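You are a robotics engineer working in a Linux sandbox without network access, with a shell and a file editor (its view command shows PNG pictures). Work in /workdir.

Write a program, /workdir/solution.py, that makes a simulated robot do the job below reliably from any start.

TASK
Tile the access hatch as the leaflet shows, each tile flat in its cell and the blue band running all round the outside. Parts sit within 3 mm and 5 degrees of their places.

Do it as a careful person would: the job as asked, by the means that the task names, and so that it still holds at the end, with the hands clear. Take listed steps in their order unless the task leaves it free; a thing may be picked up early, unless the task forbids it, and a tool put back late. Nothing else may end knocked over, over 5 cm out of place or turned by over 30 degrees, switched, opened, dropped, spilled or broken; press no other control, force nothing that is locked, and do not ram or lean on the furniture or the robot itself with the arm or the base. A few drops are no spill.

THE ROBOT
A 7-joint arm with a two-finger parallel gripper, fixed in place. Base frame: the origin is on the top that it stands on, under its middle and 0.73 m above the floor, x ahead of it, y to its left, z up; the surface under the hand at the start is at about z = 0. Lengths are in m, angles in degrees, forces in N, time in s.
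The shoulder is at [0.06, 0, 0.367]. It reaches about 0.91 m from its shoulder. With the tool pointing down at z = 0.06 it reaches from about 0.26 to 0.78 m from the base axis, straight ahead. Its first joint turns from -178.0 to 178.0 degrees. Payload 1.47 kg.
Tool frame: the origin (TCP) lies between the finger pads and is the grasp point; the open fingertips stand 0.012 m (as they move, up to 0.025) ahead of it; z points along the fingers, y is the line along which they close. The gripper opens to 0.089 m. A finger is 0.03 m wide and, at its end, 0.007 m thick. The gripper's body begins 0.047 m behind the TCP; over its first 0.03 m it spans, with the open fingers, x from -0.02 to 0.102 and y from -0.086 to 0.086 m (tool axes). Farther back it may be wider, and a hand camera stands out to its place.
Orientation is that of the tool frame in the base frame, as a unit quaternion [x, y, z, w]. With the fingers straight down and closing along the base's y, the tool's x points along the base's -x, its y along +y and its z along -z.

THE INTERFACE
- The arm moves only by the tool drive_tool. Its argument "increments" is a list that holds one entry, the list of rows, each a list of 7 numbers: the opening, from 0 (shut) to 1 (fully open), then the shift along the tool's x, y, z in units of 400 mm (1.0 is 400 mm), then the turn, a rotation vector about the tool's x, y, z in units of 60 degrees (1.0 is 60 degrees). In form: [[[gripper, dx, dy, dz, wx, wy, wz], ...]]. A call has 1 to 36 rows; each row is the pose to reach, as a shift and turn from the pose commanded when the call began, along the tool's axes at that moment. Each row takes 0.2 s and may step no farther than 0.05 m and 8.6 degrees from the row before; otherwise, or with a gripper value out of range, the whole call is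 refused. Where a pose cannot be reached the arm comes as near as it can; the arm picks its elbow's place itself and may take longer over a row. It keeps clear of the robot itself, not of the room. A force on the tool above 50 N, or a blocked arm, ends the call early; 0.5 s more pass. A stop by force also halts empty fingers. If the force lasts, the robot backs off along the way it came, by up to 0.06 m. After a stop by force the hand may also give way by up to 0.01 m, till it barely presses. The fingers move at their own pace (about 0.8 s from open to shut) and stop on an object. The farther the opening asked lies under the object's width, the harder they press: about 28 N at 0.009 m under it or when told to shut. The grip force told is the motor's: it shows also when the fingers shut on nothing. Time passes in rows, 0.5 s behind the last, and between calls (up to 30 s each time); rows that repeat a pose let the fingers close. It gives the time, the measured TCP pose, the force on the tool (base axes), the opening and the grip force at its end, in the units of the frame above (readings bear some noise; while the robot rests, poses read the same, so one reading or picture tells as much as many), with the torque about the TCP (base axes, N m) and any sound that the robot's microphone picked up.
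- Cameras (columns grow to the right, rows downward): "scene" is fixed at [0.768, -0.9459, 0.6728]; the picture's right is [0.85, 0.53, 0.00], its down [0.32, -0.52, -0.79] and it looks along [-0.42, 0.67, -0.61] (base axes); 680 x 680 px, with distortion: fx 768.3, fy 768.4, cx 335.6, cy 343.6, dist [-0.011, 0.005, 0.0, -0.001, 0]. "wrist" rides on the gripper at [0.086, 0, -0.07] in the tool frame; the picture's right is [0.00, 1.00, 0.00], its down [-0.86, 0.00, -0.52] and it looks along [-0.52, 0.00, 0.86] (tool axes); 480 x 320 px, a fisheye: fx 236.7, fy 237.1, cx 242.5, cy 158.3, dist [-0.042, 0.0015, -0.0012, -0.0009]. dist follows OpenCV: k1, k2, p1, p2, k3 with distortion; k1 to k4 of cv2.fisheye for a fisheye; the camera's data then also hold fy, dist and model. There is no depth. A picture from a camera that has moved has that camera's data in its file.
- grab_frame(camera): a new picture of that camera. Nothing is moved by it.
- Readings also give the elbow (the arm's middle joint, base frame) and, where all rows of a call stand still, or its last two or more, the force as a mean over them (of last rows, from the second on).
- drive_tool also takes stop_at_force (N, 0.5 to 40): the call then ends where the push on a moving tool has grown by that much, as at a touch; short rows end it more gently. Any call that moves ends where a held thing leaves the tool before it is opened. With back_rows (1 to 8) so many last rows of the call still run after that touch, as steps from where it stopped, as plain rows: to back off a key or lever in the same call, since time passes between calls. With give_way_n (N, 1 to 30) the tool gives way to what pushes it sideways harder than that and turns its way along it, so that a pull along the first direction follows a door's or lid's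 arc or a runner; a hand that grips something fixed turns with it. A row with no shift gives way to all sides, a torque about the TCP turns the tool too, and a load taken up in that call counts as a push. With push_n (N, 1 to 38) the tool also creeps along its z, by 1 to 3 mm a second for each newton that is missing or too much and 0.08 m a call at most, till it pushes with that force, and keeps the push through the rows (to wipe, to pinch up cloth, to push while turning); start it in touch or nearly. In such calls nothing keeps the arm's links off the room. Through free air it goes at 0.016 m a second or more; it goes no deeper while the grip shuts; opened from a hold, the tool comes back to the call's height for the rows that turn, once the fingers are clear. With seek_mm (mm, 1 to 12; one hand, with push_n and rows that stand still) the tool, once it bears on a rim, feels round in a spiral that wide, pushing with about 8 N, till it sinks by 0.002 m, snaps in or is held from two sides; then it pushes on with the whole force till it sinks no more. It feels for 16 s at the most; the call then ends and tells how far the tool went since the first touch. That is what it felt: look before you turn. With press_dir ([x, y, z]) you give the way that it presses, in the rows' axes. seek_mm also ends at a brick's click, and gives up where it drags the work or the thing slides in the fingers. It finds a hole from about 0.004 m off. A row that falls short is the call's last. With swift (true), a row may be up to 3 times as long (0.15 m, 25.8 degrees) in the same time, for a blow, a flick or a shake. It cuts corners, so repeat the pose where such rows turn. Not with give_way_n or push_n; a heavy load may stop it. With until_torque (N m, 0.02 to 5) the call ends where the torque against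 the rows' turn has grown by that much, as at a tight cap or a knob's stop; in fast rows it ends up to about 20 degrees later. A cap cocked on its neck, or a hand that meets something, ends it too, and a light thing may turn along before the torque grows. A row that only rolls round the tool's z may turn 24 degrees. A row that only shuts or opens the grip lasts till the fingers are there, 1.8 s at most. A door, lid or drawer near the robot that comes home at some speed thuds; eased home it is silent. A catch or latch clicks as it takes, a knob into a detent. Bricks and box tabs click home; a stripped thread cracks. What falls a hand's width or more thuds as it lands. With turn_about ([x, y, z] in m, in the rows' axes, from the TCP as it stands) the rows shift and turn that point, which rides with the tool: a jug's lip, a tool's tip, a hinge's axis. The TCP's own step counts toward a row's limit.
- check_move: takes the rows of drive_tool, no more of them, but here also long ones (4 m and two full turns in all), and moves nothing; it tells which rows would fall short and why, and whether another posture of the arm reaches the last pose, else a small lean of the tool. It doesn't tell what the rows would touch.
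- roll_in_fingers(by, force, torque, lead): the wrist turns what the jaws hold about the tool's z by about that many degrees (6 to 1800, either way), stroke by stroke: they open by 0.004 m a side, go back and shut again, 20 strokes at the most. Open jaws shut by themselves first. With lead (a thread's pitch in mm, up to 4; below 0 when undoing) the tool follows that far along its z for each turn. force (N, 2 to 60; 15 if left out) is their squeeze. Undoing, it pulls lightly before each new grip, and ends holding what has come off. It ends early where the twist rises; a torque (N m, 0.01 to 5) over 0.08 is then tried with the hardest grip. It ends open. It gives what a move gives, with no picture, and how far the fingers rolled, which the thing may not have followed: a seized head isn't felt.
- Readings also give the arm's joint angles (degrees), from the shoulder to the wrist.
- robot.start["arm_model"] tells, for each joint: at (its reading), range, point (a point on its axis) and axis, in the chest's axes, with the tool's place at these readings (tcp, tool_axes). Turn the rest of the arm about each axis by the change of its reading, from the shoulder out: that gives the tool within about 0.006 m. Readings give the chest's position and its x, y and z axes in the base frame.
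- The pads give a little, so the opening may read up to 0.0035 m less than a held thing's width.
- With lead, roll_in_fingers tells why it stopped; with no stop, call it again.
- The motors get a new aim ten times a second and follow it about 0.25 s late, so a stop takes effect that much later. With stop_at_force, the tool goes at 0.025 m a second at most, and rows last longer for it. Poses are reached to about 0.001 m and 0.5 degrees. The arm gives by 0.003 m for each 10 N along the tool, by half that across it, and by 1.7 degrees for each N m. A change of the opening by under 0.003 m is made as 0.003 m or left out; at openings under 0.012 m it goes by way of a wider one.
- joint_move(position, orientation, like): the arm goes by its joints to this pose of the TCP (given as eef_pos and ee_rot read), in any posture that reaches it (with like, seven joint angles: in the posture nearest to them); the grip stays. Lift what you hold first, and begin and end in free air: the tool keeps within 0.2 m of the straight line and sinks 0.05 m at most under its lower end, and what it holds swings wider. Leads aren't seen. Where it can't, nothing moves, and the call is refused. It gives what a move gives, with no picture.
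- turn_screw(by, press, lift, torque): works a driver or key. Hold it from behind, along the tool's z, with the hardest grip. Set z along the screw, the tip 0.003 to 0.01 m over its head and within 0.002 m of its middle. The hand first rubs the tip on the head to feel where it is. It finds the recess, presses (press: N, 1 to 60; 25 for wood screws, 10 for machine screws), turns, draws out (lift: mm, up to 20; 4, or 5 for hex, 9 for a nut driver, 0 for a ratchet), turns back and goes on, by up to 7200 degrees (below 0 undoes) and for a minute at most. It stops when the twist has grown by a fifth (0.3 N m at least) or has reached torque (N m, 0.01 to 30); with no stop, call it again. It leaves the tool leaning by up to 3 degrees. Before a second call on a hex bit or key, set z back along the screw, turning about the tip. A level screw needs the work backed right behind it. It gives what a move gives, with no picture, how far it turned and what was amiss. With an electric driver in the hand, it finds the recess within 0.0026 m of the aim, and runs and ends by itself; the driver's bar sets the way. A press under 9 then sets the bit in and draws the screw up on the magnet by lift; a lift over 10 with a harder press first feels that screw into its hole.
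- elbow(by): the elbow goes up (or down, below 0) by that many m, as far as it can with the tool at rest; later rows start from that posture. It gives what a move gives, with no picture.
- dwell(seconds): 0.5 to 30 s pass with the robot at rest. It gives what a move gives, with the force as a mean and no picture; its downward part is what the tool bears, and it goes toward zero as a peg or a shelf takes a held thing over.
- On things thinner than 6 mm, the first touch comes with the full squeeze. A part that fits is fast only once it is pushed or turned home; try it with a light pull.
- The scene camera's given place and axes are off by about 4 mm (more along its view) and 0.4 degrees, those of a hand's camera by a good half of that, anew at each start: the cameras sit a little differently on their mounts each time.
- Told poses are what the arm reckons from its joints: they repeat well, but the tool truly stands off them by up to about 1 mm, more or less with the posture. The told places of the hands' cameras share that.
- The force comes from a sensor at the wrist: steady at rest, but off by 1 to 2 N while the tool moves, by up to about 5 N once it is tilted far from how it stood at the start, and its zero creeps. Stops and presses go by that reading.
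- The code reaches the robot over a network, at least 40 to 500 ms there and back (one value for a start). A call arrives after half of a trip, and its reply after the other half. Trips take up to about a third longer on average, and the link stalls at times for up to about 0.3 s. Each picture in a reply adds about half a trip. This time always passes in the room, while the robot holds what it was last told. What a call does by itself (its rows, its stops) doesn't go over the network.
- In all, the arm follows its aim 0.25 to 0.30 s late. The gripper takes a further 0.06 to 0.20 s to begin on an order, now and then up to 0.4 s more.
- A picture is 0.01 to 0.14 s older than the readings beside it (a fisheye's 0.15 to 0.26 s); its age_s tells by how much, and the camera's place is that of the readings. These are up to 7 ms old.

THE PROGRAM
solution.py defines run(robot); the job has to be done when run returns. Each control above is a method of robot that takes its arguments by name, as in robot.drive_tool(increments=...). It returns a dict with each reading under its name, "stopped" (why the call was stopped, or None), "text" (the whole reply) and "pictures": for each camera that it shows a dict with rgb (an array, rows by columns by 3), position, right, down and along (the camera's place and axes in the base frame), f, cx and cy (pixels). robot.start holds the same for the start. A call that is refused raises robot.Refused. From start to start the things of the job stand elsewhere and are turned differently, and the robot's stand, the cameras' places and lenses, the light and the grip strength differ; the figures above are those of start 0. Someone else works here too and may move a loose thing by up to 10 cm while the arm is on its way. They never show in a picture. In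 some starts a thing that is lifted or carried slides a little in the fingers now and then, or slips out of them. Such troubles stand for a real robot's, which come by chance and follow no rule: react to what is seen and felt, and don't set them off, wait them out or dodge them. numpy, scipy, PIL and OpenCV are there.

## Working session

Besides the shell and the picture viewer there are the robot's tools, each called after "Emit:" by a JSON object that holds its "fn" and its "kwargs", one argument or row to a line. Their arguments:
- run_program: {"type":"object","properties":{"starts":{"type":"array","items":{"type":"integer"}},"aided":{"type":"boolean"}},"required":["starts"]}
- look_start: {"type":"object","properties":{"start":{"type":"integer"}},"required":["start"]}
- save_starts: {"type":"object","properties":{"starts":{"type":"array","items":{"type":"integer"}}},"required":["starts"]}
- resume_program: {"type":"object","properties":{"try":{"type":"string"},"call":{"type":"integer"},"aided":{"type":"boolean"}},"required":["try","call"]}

Start 0 reads:
t: 0.0
eef_pos: [0.3497, -0.2408, 0.2966]
ee_rot: [0.0, 1.0, 0.0, 0.001]
ft_force: [0.0, 0.0, 0.0]
moment: [0.0, 0.0, 0.0]
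grip_width: 0.0888
grasp_force: 0.0
joint angles: [-46.3, -15.9, 6.2, 138.6, 2.1, 57.3, 138.6]
elbow: [0.0428, 0.026, 0.6629]
chest position: [-0.0001, 0.0, 0.367]
chest axes: [[1.0, 0.0, 0.0], [0.0, 1.0, 0.0], [0.0, 0.0, 1.0]]
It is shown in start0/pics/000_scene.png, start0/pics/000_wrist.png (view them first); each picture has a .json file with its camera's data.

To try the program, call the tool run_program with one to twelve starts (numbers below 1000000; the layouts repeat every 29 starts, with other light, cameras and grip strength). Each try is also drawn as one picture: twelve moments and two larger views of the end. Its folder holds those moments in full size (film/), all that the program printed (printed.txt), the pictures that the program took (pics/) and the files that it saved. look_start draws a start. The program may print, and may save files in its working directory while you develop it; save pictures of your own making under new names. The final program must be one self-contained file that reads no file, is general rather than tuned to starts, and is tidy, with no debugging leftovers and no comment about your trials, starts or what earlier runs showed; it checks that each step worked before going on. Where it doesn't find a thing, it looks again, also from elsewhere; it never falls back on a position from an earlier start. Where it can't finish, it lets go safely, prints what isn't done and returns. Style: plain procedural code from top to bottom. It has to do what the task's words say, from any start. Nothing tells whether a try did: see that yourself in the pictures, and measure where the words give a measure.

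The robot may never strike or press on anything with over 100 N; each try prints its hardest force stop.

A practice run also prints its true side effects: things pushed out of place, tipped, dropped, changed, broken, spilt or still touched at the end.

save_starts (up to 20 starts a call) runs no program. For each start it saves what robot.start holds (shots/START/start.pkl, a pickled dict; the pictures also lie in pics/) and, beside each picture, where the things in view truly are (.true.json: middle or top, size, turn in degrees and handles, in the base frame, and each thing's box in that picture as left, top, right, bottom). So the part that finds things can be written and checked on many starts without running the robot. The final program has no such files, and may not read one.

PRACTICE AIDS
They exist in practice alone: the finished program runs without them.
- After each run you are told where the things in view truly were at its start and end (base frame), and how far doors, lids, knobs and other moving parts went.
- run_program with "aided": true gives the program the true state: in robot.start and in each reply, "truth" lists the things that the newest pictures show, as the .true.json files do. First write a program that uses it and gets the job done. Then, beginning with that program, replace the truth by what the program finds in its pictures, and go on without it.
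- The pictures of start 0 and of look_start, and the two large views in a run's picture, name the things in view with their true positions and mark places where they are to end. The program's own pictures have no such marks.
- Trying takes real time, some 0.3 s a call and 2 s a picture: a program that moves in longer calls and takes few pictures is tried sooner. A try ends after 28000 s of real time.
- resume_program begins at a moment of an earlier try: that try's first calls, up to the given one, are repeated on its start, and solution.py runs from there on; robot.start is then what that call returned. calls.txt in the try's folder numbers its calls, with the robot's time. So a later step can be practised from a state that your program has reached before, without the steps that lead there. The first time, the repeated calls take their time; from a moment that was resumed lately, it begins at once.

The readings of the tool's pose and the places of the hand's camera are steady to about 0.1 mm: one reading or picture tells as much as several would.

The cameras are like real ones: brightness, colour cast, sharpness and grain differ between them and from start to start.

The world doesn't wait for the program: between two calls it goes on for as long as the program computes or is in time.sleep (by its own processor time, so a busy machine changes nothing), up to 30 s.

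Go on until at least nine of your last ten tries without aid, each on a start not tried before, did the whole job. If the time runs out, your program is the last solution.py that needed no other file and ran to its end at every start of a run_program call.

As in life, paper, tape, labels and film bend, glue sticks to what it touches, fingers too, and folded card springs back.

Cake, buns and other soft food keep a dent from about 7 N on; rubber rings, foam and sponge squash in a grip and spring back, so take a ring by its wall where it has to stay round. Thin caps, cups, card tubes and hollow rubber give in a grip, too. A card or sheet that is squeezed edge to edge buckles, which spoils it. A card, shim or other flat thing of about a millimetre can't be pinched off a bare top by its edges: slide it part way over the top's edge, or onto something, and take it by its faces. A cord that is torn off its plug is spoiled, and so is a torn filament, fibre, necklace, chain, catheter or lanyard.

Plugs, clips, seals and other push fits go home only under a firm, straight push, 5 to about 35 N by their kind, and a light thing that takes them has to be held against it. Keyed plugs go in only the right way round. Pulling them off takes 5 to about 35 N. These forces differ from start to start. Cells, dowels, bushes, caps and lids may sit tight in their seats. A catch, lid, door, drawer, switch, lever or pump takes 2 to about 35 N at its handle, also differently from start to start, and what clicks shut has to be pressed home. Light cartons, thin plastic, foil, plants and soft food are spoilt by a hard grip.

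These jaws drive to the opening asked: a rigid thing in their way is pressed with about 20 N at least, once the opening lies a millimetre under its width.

```bash
cd /workdir; ls -laR . | head -50; cat start0/pics/*.json; nproc; free -g; python3 -c "import cv2, numpy, scipy; print(cv2.__version__, numpy.__version__, scipy.__version__)"
```

```text
.:
total 16
drwxr-xr-x  4 agent agent 4096 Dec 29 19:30 .
drwxr-xr-x 22 root  root  4096 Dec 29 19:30 ..
drwxr-xr-x  2 agent agent 4096 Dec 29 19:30 pics
drwxr-xr-x  3 agent agent 4096 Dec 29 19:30 start0

./pics:
total 8
drwxr-xr-x 2 agent agent 4096 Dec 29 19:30 .
drwxr-xr-x 4 agent agent 4096 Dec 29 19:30 ..

./start0:
total 12
drwxr-xr-x 3 agent agent 4096 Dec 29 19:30 .
drwxr-xr-x 4 agent agent 4096 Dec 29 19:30 ..
drwxr-xr-x 2 agent agent 4096 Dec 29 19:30 pics

./start0/pics:
total 948
drwxr-xr-x 2 agent agent   4096 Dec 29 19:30 .
drwxr-xr-x 3 agent agent   4096 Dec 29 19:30 ..
-rw-r--r-- 1 agent agent    270 Jan  1  1970 000_scene.json
-rw-r--r-- 1 agent agent 670038 Jan  1  1970 000_scene.png
-rw-r--r-- 1 agent agent    273 Jan  1  1970 000_wrist.json
-rw-r--r-- 1 agent agent 281596 Jan  1  1970 000_wrist.png
{"position": [0.768, -0.9459, 0.6728], "right": [0.8464, 0.5326, 0.0], "down": [0.3242, -0.5152, -0.7934], "along": [-0.4226, 0.6715, -0.6087], "f": 768.3, "cx": 335.6, "cy": 343.6, "fy": 768.4, "dist": [-0.011, 0.005, 0.0, -0.001, 0], "model": "radial", "age_s": 0.075}{"position": [0.2642, -0.2414, 0.3661], "right": [-0.0007, 1.0, 0.0004], "down": [0.8553, 0.0004, 0.5183], "along": [0.5183, 0.0007, -0.8553], "f": 236.7, "cx": 242.5, "cy": 158.3, "fy": 237.1, "dist": [-0.042, 0.0015, -0.0012, -0.0009], "model": "fisheye", "age_s": 0.234}2
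               total        used        free      shared  buff/cache   available
Mem:               3           0           3           0           0           3
Swap:              0           0           0
4.12.0 2.3.5 1.16.1
```

View /workdir/start0/pics/000_scene.png

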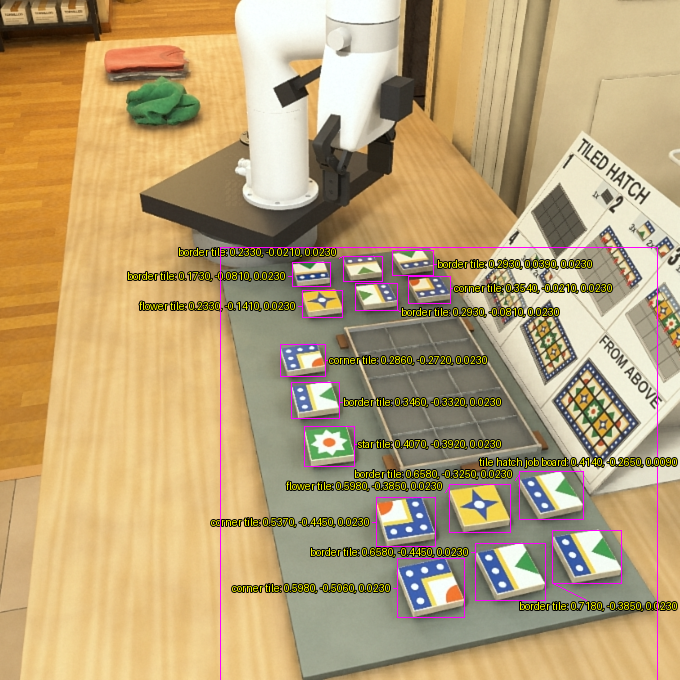

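View /workdir/start0/pics/000_wrist.png

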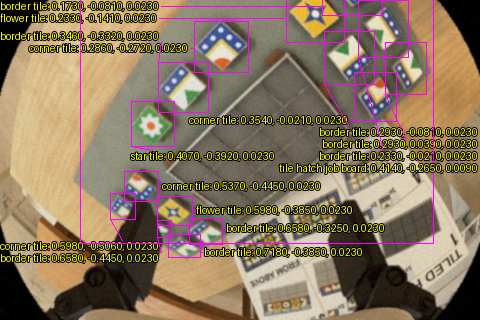

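Emit:
{"fn": "save_starts", "kwargs": {
  "starts": [0,1,2,3,4,5,6,7,8,9,10,11,12,13,14,15,16,17,18,19]
}}

```text
shots/0: start.pkl, pics/000_scene.true.json, pics/000_wrist.true.json
shots/1: start.pkl, pics/000_scene.true.json, pics/000_wrist.true.json
shots/2: start.pkl, pics/000_scene.true.json, pics/000_wrist.true.json
shots/3: start.pkl, pics/000_scene.true.json, pics/000_wrist.true.json
shots/4: start.pkl, pics/000_scene.true.json, pics/000_wrist.true.json
shots/5: start.pkl, pics/000_scene.true.json, pics/000_wrist.true.json
shots/6: start.pkl, pics/000_scene.true.json, pics/000_wrist.true.json
shots/7: start.pkl, pics/000_scene.true.json, pics/000_wrist.true.json
shots/8: start.pkl, pics/000_scene.true.json, pics/000_wrist.true.json
shots/9: start.pkl, pics/000_scene.true.json, pics/000_wrist.true.json
shots/10: start.pkl, pics/000_scene.true.json, pics/000_wrist.true.json
shots/11: start.pkl, pics/000_scene.true.json, pics/000_wrist.true.json
shots/12: start.pkl, pics/000_scene.true.json, pics/000_wrist.true.json
shots/13: start.pkl, pics/000_scene.true.json, pics/000_wrist.true.json
shots/14: start.pkl, pics/000_scene.true.json, pics/000_wrist.true.json
shots/15: start.pkl, pics/000_scene.true.json, pics/000_wrist.true.json
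shots/16: start.pkl, pics/000_scene.true.json, pics/000_wrist.true.json
shots/17: start.pkl, pics/000_scene.true.json, pics/000_wrist.true.json
shots/18: start.pkl, pics/000_scene.true.json, pics/000_wrist.true.json
shots/19: start.pkl, pics/000_scene.true.json, pics/000_wrist.true.json
```

Emit:
{"fn": "save_starts", "kwargs": {
  "starts": [20,21,22,23,24,25,26,27,28,29,30,31,32,33,34,35,36,37,38,39]
}}

```text
shots/20: start.pkl, pics/000_scene.true.json, pics/000_wrist.true.json
shots/21: start.pkl, pics/000_scene.true.json, pics/000_wrist.true.json
shots/22: start.pkl, pics/000_scene.true.json, pics/000_wrist.true.json
shots/23: start.pkl, pics/000_scene.true.json, pics/000_wrist.true.json
shots/24: start.pkl, pics/000_scene.true.json, pics/000_wrist.true.json
shots/25: start.pkl, pics/000_scene.true.json, pics/000_wrist.true.json
shots/26: start.pkl, pics/000_scene.true.json, pics/000_wrist.true.json
shots/27: start.pkl, pics/000_scene.true.json, pics/000_wrist.true.json
shots/28: start.pkl, pics/000_scene.true.json, pics/000_wrist.true.json
shots/29: start.pkl, pics/000_scene.true.json, pics/000_wrist.true.json
shots/30: start.pkl, pics/000_scene.true.json, pics/000_wrist.true.json
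shots/31: start.pkl, pics/000_scene.true.json, pics/000_wrist.true.json
shots/32: start.pkl, pics/000_scene.true.json, pics/000_wrist.true.json
shots/33: start.pkl, pics/000_scene.true.json, pics/000_wrist.true.json
shots/34: start.pkl, pics/000_scene.true.json, pics/000_wrist.true.json
shots/35: start.pkl, pics/000_scene.true.json, pics/000_wrist.true.json
shots/36: start.pkl, pics/000_scene.true.json, pics/000_wrist.true.json
shots/37: start.pkl, pics/000_scene.true.json, pics/000_wrist.true.json
shots/38: start.pkl, pics/000_scene.true.json, pics/000_wrist.true.json
shots/39: start.pkl, pics/000_scene.true.json, pics/000_wrist.true.json
```

```bash
cd /workdir; ls -R shots/0; cat shots/0/pics/000_scene.true.json; python3 -c "
import pickle
d=pickle.load(open('shots/0/start.pkl','rb'))
for k,v in d.items():
    if k=='pictures':
        for c,p in v.items(): print(c,{a:(b.shape if a=='rgb' else b) for a,b in p.items()})
    else: print(k,repr(v))
"
```

```text
shots/0:
pics
start.pkl

shots/0/pics:
000_scene.json
000_scene.png
000_scene.true.json
000_wrist.json
000_wrist.png
000_wrist.true.json
{"time_s": 0.0, "things": [{"name": "corner tile", "centre": [0.354, -0.021, 0.023], "size": [0.052, 0.052, 0.01], "yaw": -135.0, "tilt": 0, "foot_top_z": [0.018, 0.028], "box": [408, 276, 450, 303]}, {"name": "corner tile", "centre": [0.286, -0.272, 0.023], "size": [0.052, 0.052, 0.01], "yaw": 46.0, "tilt": 0, "foot_top_z": [0.018, 0.028], "box": [280, 344, 325, 376]}, {"name": "corner tile", "centre": [0.537, -0.445, 0.023], "size": [0.052, 0.052, 0.01], "yaw": -137.0, "tilt": 0, "foot_top_z": [0.018, 0.028], "box": [376, 497, 435, 546]}, {"name": "corner tile", "centre": [0.598, -0.506, 0.023], "size": [0.052, 0.052, 0.01], "yaw": 47.0, "tilt": 0, "foot_top_z": [0.018, 0.028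], "box": [397, 558, 464, 617]}, {"name": "border tile", "centre": [0.293, -0.081, 0.023], "size": [0.052, 0.052, 0.01], "yaw": -45.0, "tilt": 0, "foot_top_z": [0.018, 0.028], "box": [355, 283, 397, 310]}, {"name": "border tile", "centre": [0.658, -0.325, 0.023], "size": [0.052, 0.052, 0.01], "yaw": 137.0, "tilt": 0, "foot_top_z": [0.018, 0.028], "box": [519, 471, 583, 519]}, {"name": "border tile", "centre": [0.293, 0.039, 0.023], "size": [0.052, 0.052, 0.01], "yaw": -132.0, "tilt": 0, "foot_top_z": [0.018, 0.028], "box": [392, 250, 433, 275]}, {"name": "border tile", "centre": [0.718, -0.385, 0.023], "size": [0.052, 0.052, 0.01], "yaw": 133.0, "tilt": 0, "foot_top_z": [0.018, 0.028], "box": [552, 530, 621, 583]}, {"name": "border tile", "centre": [0.233, -0.021, 0.023], "size": [0.052, 0.052, 0.01], "yaw": 45.0, "tilt": 0, "foot_top_z": [0.018, 0.028], "box": [343, 256, 382, 281]}, {"name": "border tile", "centre": [0.346, -0.332, 0.023], "size": [0.052, 0.052, 0.01], "yaw": 134.0, "tilt": 0, "foot_top_z": [0.018, 0.028], "box": [291, 382, 339, 418]}, {"name": "border tile", "centre": [0.173, -0.081, 0.023], "size": [0.052, 0.052, 0.01], "yaw": -137.0, "tilt": 0, "foot_top_z": [0.018, 0.028], "box": [292, 262, 330, 286]}, {"name": "border tile", "centre": [0.658, -0.445, 0.023], "size": [0.052, 0.052, 0.01], "yaw": 137.0, "tilt": 0, "foot_top_z": [0.018, 0.028], "box": [475, 543, 545, 600]}, {"name": "flower tile", "centre": [0.598, -0.385, 0.023], "size": [0.052, 0.052, 0.01], "yaw": -137.0, "tilt": 0, "foot_top_z": [0.018, 0.028], "box": [449, 484, 510, 532]}, {"name": "flower tile", "centre": [0.233, -0.141, 0.023], "size": [0.052, 0.052, 0.01], "yaw": -135.0, "tilt": 0, "foot_top_z": [0.018, 0.028], "box": [302, 290, 342, 317]}, {"name": "star tile", "centre": [0.407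, -0.392, 0.023], "size": [0.052, 0.052, 0.01], "yaw": 132.0, "tilt": 0, "foot_top_z": [0.018, 0.028], "box": [304, 426, 354, 466]}, {"name": "tile hatch job board", "centre": [0.414, -0.265, 0.009], "size": [0.72, 0.36, 0.018], "yaw": -45.0, "tilt": 0, "foot_top_z": [0.0, 0.018], "box": [220, 247, 657, 683]}]}stopped None
text 't: 0.0\neef_pos: [0.3497, -0.2408, 0.2966]\nee_rot: [0.0, 1.0, 0.0, 0.001]\nft_force: [0.0, 0.0, 0.0]\nmoment: [0.0, 0.0, 0.0]\ngrip_width: 0.0888\ngrasp_force: 0.0\njoint angles: [-46.3, -15.9, 6.2, 138.6, 2.1, 57.3, 138.6]\nelbow: [0.0428, 0.026, 0.6629]\nchest position: [-0.0001, 0.0, 0.367]\nchest axes: [[1.0, 0.0, 0.0], [0.0, 1.0, 0.0], [0.0, 0.0, 1.0]]'
t 0.0
eef_pos [0.3497, -0.2408, 0.2966]
ee_rot [0.0, 1.0, 0.0, 0.001]
ft_force [0.0, 0.0, 0.0]
moment [0.0, 0.0, 0.0]
grip_width 0.0888
grasp_force 0.0
joint angles [-46.3, -15.9, 6.2, 138.6, 2.1, 57.3, 138.6]
elbow [0.0428, 0.026, 0.6629]
chest position [-0.0001, 0.0, 0.367]
chest axes [[1.0, 0.0, 0.0], [0.0, 1.0, 0.0], [0.0, 0.0, 1.0]]
scene {'position': array([ 0.768 , -0.9459,  0.6728]), 'right': array([0.8464, 0.5326, 0.    ]), 'down': array([ 0.3242, -0.5152, -0.7934]), 'along': array([-0.4226,  0.6715, -0.6087]), 'f': 768.3, 'cx': 335.6, 'cy': 343.6, 'fy': 768.4, 'dist': array([-0.011,  0.005,  0.   , -0.001,  0.   ]), 'model': 'radial', 'age_s': 0.075, 'rgb': (680, 680, 3)}
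wrist {'position': array([ 0.2642, -0.2414,  0.3661]), 'right': array([-7.e-04,  1.e+00,  4.e-04]), 'down': array([8.553e-01, 4.000e-04, 5.183e-01]), 'along': array([ 5.183e-01,  7.000e-04, -8.553e-01]), 'f': 236.7, 'cx': 242.5, 'cy': 158.3, 'fy': 237.1, 'dist': array([-0.042 ,  0.0015, -0.0012, -0.0009]), 'model': 'fisheye', 'age_s': 0.234, 'rgb': (320, 480, 3)}
arm_model {'at': [-46.25, -15.92, 6.17, 138.55, 2.07, 57.27, 138.58], 'range': [[-175.0, 175.0], [-116.0, 118.0], [-175.0, 175.0], [-3.0, 181.0], [-175.0, 175.0], [-95.0, 178.0], [-175.0, 175.0]], 'point': [[0.06, 0.0, 0.0], [0.06, 0.0, 0.0], [0.0044, 0.058, 0.2818], [0.0432, 0.0257, 0.2961], [0.2926, -0.1906, 0.1762], [0.2926, -0.1906, 0.1762], [0.3497, -0.2408, 0.0793]], 'axis': [[0.0, 0.0, 1.0], [0.7224, 0.6915, 0.0], [-0.1896, 0.1981, 0.9617], [0.6467, 0.7621, -0.0295], [0.6312, -0.5565, -0.5403], [0.6618, 0.7497, 0.0009], [0.0009, 0.0004, -1.0]], 'slides': [False, False, False, False, False, False, False], 'tcp': [0.3498, -0.2408, -0.0705], 'tool_axes': [[-1.0, 0.0002, -0.0009], [0.0002, 1.0, 0.0004], [0.0009, 0.0004, -1.0]]}
```

```bash
cd /workdir; python3 -c "
import pickle,json,numpy as np,cv2
for s in range(40):
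    d=pickle.load(open(f'shots/{s}/start.pkl','rb'))
    t=json.load(open(f'shots/{s}/pics/000_scene.true.json'))['things']
    from collections import Counter
    b=[x for x in t if 'board' in x['name']]
    print(s,d['eef_pos'],d['ee_rot'],np.round(d['pictures']['scene']['position'],2),dict(Counter(x['name'].replace(' tile','') for x in t if 'board' not in x['name'])),[(x['centre'],x['size'],x['yaw']) for x in b], set(tuple(x['size']) for x in t if 'board' not in x['name']))
for k in range(0,32,6):
    ims=[pickle.load(open(f'shots/{s}/start.pkl','rb'))['pictures']['scene']['rgb'] for s in range(k,k+6)]
    m=np.vstack([np.hstack(ims[:3]),np.hstack(ims[3:])])
    cv2.imwrite(f'pics/m{k}.png',m[...,::-1])
"
```

```text
0 [0.3497, -0.2408, 0.2966] [0.0, 1.0, 0.0, 0.001] [ 0.77 -0.95  0.67] {'corner': 4, 'border': 8, 'flower': 2, 'star': 1} [([0.414, -0.265, 0.009], [0.72, 0.36, 0.018], -45.0)] {(0.052, 0.052, 0.01)}
1 [0.136, -0.3338, 0.3303] [0.0, 1.0, -0.001, 0.001] [ 0.58 -1.11  0.67] {'corner': 4, 'border': 8, 'flower': 2, 'star': 1} [([0.414, -0.336, 0.009], [0.72, 0.36, 0.018], -45.0)] {(0.052, 0.052, 0.01)}
2 [0.445, 0.1266, 0.3352] [0.0, 1.0, 0.0, 0.0] [ 0.45 -1.03  0.61] {'corner': 4, 'border': 8, 'flower': 2, 'star': 1, 'leaflet': 1} [] {(0.42, 0.193, 0.265), (0.052, 0.052, 0.01)}
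3 [0.1768, 0.3413, 0.3295] [0.0, 1.0, 0.0, 0.0] [0.99 0.02 0.8 ] {'corner': 4, 'border': 8, 'flower': 2, 'star': 1, 'hatch panel': 1} [] {(0.288, 0.176, 0.013), (0.052, 0.052, 0.01)}
4 [0.3005, -0.4302, 0.2517] [0.0, 1.0, 0.0, 0.0] [ 0.65 -0.88  0.82] {'corner': 4, 'border': 8, 'flower': 2, 'star': 1} [([0.414, -0.265, 0.009], [0.72, 0.36, 0.018], -45.0)] {(0.052, 0.052, 0.01)}
5 [0.5177, -0.1316, 0.2726] [0.0, 1.0, -0.001, 0.001] [-0.4  -0.38  0.63] {'corner': 4, 'border': 8, 'flower': 2, 'star': 1, 'leaflet': 1} [] {(0.42, 0.193, 0.265), (0.052, 0.052, 0.01)}
6 [0.4578, 0.0663, 0.2721] [-0.001, 1.0, -0.001, -0.001] [ 0.54 -0.88  0.82] {'corner': 4, 'border': 8, 'flower': 2, 'star': 1, 'leaflet': 1} [] {(0.42, 0.193, 0.265), (0.052, 0.052, 0.01)}
7 [0.0653, 0.4298, 0.3158] [-0.001, 1.0, 0.001, 0.0] [1.05 0.04 0.75] {'corner': 4, 'border': 8, 'flower': 2, 'star': 1, 'leaflet': 1} [] {(0.42, 0.193, 0.265), (0.052, 0.052, 0.01)}
8 [0.4567, -0.2763, 0.2686] [0.0, 1.0, 0.001, 0.0] [ 0.64 -1.43  1.37] {'corner': 4, 'border': 8, 'flower': 2, 'star': 1, 'hatch panel': 1} [] {(0.288, 0.176, 0.013), (0.052, 0.052, 0.01)}
9 [0.4596, 0.0568, 0.2851] [0.001, 1.0, 0.003, 0.0] [-0.25 -0.31  0.77] {'corner': 4, 'border': 8, 'flower': 2, 'star': 1, 'leaflet': 1} [] {(0.42, 0.193, 0.265), (0.052, 0.052, 0.01)}
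10 [0.2961, -0.3499, 0.2921] [0.0, 1.0, 0.0, 0.0] [ 0.67 -0.95  0.71] {'corner': 4, 'border': 8, 'flower': 2, 'star': 1} [([0.449, -0.23, 0.009], [0.72, 0.36, 0.018], -45.0)] {(0.052, 0.052, 0.01)}
11 [0.0772, 0.4206, 0.3354] [0.0, 1.0, 0.0, 0.0] [ 0.98 -0.22  0.67] {'corner': 4, 'border': 8, 'flower': 2, 'star': 1, 'leaflet': 1} [] {(0.42, 0.193, 0.265), (0.052, 0.052, 0.01)}
12 [0.447, -0.1216, 0.2815] [-0.001, 1.0, -0.002, 0.0] [ 0.6  -1.06  1.16] {'corner': 4, 'border': 8, 'flower': 2, 'star': 1, 'leaflet': 1} [] {(0.42, 0.193, 0.265), (0.052, 0.052, 0.01)}
13 [0.4123, -0.2109, 0.3513] [-0.001, 1.0, 0.0, 0.0] [-0.35 -0.33  0.73] {'corner': 4, 'border': 8, 'flower': 2, 'star': 1, 'leaflet': 1} [] {(0.42, 0.193, 0.265), (0.052, 0.052, 0.01)}
14 [0.4278, 0.1445, 0.2513] [0.0, 1.0, 0.0, 0.001] [ 0.73 -1.28  0.78] {'corner': 4, 'border': 8, 'flower': 2, 'star': 1, 'leaflet': 1} [] {(0.42, 0.193, 0.265), (0.052, 0.052, 0.01)}
15 [0.4331, 0.0667, 0.3552] [-0.001, 1.0, -0.001, 0.0] [ 1.41 -0.12  0.78] {'corner': 4, 'border': 8, 'flower': 2, 'star': 1} [([0.38, 0.305, 0.009], [0.72, 0.36, 0.018], 0.0)] {(0.052, 0.052, 0.01)}
16 [0.4356, 0.0881, 0.3516] [0.0, 1.0, 0.0, 0.0] [ 0.52 -1.12  1.08] {'corner': 4, 'border': 8, 'flower': 2, 'star': 1, 'leaflet': 1} [] {(0.42, 0.193, 0.265), (0.052, 0.052, 0.01)}
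17 [0.1936, 0.4899, 0.2487] [0.0, 1.0, 0.0, 0.0] [ 1.09 -0.54  0.86] {'corner': 4, 'border': 8, 'flower': 2, 'star': 1, 'leaflet': 1} [] {(0.42, 0.193, 0.265), (0.052, 0.052, 0.01)}
18 [0.0735, 0.3795, 0.284] [0.0, 1.0, 0.0, 0.0] [1.04 0.02 0.75] {'corner': 4, 'border': 8, 'flower': 2, 'star': 1, 'hatch panel': 1} [] {(0.288, 0.176, 0.013), (0.052, 0.052, 0.01)}
19 [0.1887, 0.3371, 0.2613] [0.001, 1.0, 0.0, 0.0] [ 0.83 -0.08  0.9 ] {'corner': 4, 'border': 8, 'flower': 2, 'star': 1, 'hatch panel': 1} [] {(0.288, 0.176, 0.013), (0.052, 0.052, 0.01)}
20 [0.2729, 0.3342, 0.2658] [0.0, 1.0, 0.0, 0.0] [ 0.91 -0.27  0.71] {'corner': 4, 'border': 8, 'flower': 2, 'star': 1, 'hatch panel': 1} [] {(0.288, 0.176, 0.013), (0.052, 0.052, 0.01)}
21 [0.0176, 0.5094, 0.2782] [0.0, 1.0, 0.0, 0.0] [ 1.24 -0.36  1.46] {'corner': 4, 'border': 8, 'flower': 2, 'star': 1, 'leaflet': 1} [] {(0.42, 0.193, 0.265), (0.052, 0.052, 0.01)}
22 [0.2363, 0.3353, 0.3376] [0.0, 1.0, 0.0, 0.0] [ 1.05 -0.06  0.69] {'corner': 4, 'border': 8, 'flower': 2, 'star': 1, 'hatch panel': 1} [] {(0.288, 0.176, 0.013), (0.052, 0.052, 0.01)}
23 [0.4337, 0.0715, 0.3107] [0.0, 1.0, 0.0, 0.0] [ 1.23 -0.41  0.82] {'corner': 4, 'border': 8, 'flower': 2, 'star': 1} [([0.38, 0.305, 0.009], [0.72, 0.36, 0.018], 0.0)] {(0.052, 0.052, 0.01)}
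24 [0.0974, 0.4101, 0.3421] [-0.002, 1.0, 0.001, 0.0] [ 1.01 -0.17  0.68] {'corner': 4, 'border': 8, 'flower': 2, 'star': 1, 'leaflet': 1} [] {(0.42, 0.193, 0.265), (0.052, 0.052, 0.01)}
25 [0.2972, 0.3635, 0.2825] [-0.001, 1.0, 0.0, 0.0] [ 0.87 -0.07  0.87] {'corner': 4, 'border': 8, 'flower': 2, 'star': 1, 'hatch panel': 1} [] {(0.288, 0.176, 0.013), (0.052, 0.052, 0.01)}
26 [0.4397, 0.3028, 0.3132] [0.0, 1.0, 0.0, 0.0] [ 0.87 -0.12  0.85] {'corner': 4, 'border': 8, 'flower': 2, 'star': 1, 'hatch panel': 1} [] {(0.288, 0.176, 0.013), (0.052, 0.052, 0.01)}
27 [0.2201, 0.3304, 0.3041] [-0.001, 1.0, 0.0, 0.0] [ 0.92 -0.04  0.85] {'corner': 4, 'border': 8, 'flower': 2, 'star': 1, 'hatch panel': 1} [] {(0.288, 0.176, 0.013), (0.052, 0.052, 0.01)}
28 [0.2176, 0.2829, 0.3361] [-0.001, 1.0, 0.0, 0.0] [ 0.78 -0.17  0.88] {'corner': 4, 'border': 8, 'flower': 2, 'star': 1} [([0.38, 0.305, 0.009], [0.72, 0.36, 0.018], 0.0)] {(0.052, 0.052, 0.01)}
29 [0.4372, -0.1396, 0.318] [0.0, 1.0, 0.0, 0.0] [-0.24 -0.31  0.85] {'corner': 4, 'border': 8, 'flower': 2, 'star': 1, 'leaflet': 1} [] {(0.42, 0.193, 0.265), (0.052, 0.052, 0.01)}
30 [0.403, -0.337, 0.2693] [0.0, 1.0, 0.0, 0.0] [ 0.73 -1.01  0.7 ] {'corner': 4, 'border': 8, 'flower': 2, 'star': 1} [([0.414, -0.336, 0.009], [0.72, 0.36, 0.018], -45.0)] {(0.052, 0.052, 0.01)}
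31 [0.2827, -0.3262, 0.2658] [0.0, 1.0, 0.0, 0.0] [ 0.59 -1.23  0.98] {'corner': 4, 'border': 8, 'flower': 2, 'star': 1} [([0.449, -0.23, 0.009], [0.72, 0.36, 0.018], -45.0)] {(0.052, 0.052, 0.01)}
32 [0.4549, -0.015, 0.3405] [-0.001, 1.0, 0.0, 0.0] [ 1.13 -0.09  1.13] {'corner': 4, 'border': 8, 'flower': 2, 'star': 1} [] {(0.052, 0.052, 0.01)}
33 [0.4494, 0.1106, 0.3278] [0.0, 1.0, 0.0, 0.0] [ 0.62 -1.64  1.05] {'corner': 4, 'border': 8, 'flower': 2, 'star': 1, 'leaflet': 1} [] {(0.42, 0.193, 0.265), (0.052, 0.052, 0.01)}
34 [0.2783, -0.4299, 0.2826] [0.001, 1.0, 0.0, 0.0] [ 0.55 -1.14  0.63] {'corner': 4, 'border': 8, 'flower': 2, 'star': 1} [([0.414, -0.336, 0.009], [0.72, 0.36, 0.018], -45.0)] {(0.052, 0.052, 0.01)}
35 [0.1886, -0.3372, 0.3325] [0.001, 1.0, 0.0, 0.0] [ 0.5  -0.85  0.87] {'corner': 4, 'border': 8, 'flower': 2, 'star': 1} [([0.449, -0.23, 0.009], [0.72, 0.36, 0.018], -45.0)] {(0.052, 0.052, 0.01)}
36 [0.463, 0.2657, 0.3206] [0.0, 1.0, 0.0, 0.0] [ 1.11 -0.02  0.64] {'corner': 4, 'border': 8, 'flower': 2, 'star': 1} [([0.38, 0.305, 0.009], [0.72, 0.36, 0.018], 0.0)] {(0.052, 0.052, 0.01)}
37 [0.4276, 0.0195, 0.3171] [0.001, 1.0, 0.0, 0.0] [ 0.37 -1.02  0.72] {'corner': 4, 'border': 8, 'flower': 2, 'star': 1, 'leaflet': 1} [] {(0.42, 0.193, 0.265), (0.052, 0.052, 0.01)}
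38 [0.2658, -0.4177, 0.2549] [0.0, 1.0, 0.0, -0.001] [ 0.62 -1.02  0.76] {'corner': 4, 'border': 8, 'flower': 2, 'star': 1} [([0.414, -0.336, 0.009], [0.72, 0.36, 0.018], -45.0)] {(0.052, 0.052, 0.01)}
39 [0.2344, -0.3012, 0.2735] [0.001, 1.0, 0.001, -0.001] [ 0.76 -0.9   0.72] {'corner': 4, 'border': 8, 'flower': 2, 'star': 1} [([0.449, -0.23, 0.009], [0.72, 0.36, 0.018], -45.0)] {(0.052, 0.052, 0.01)}
```

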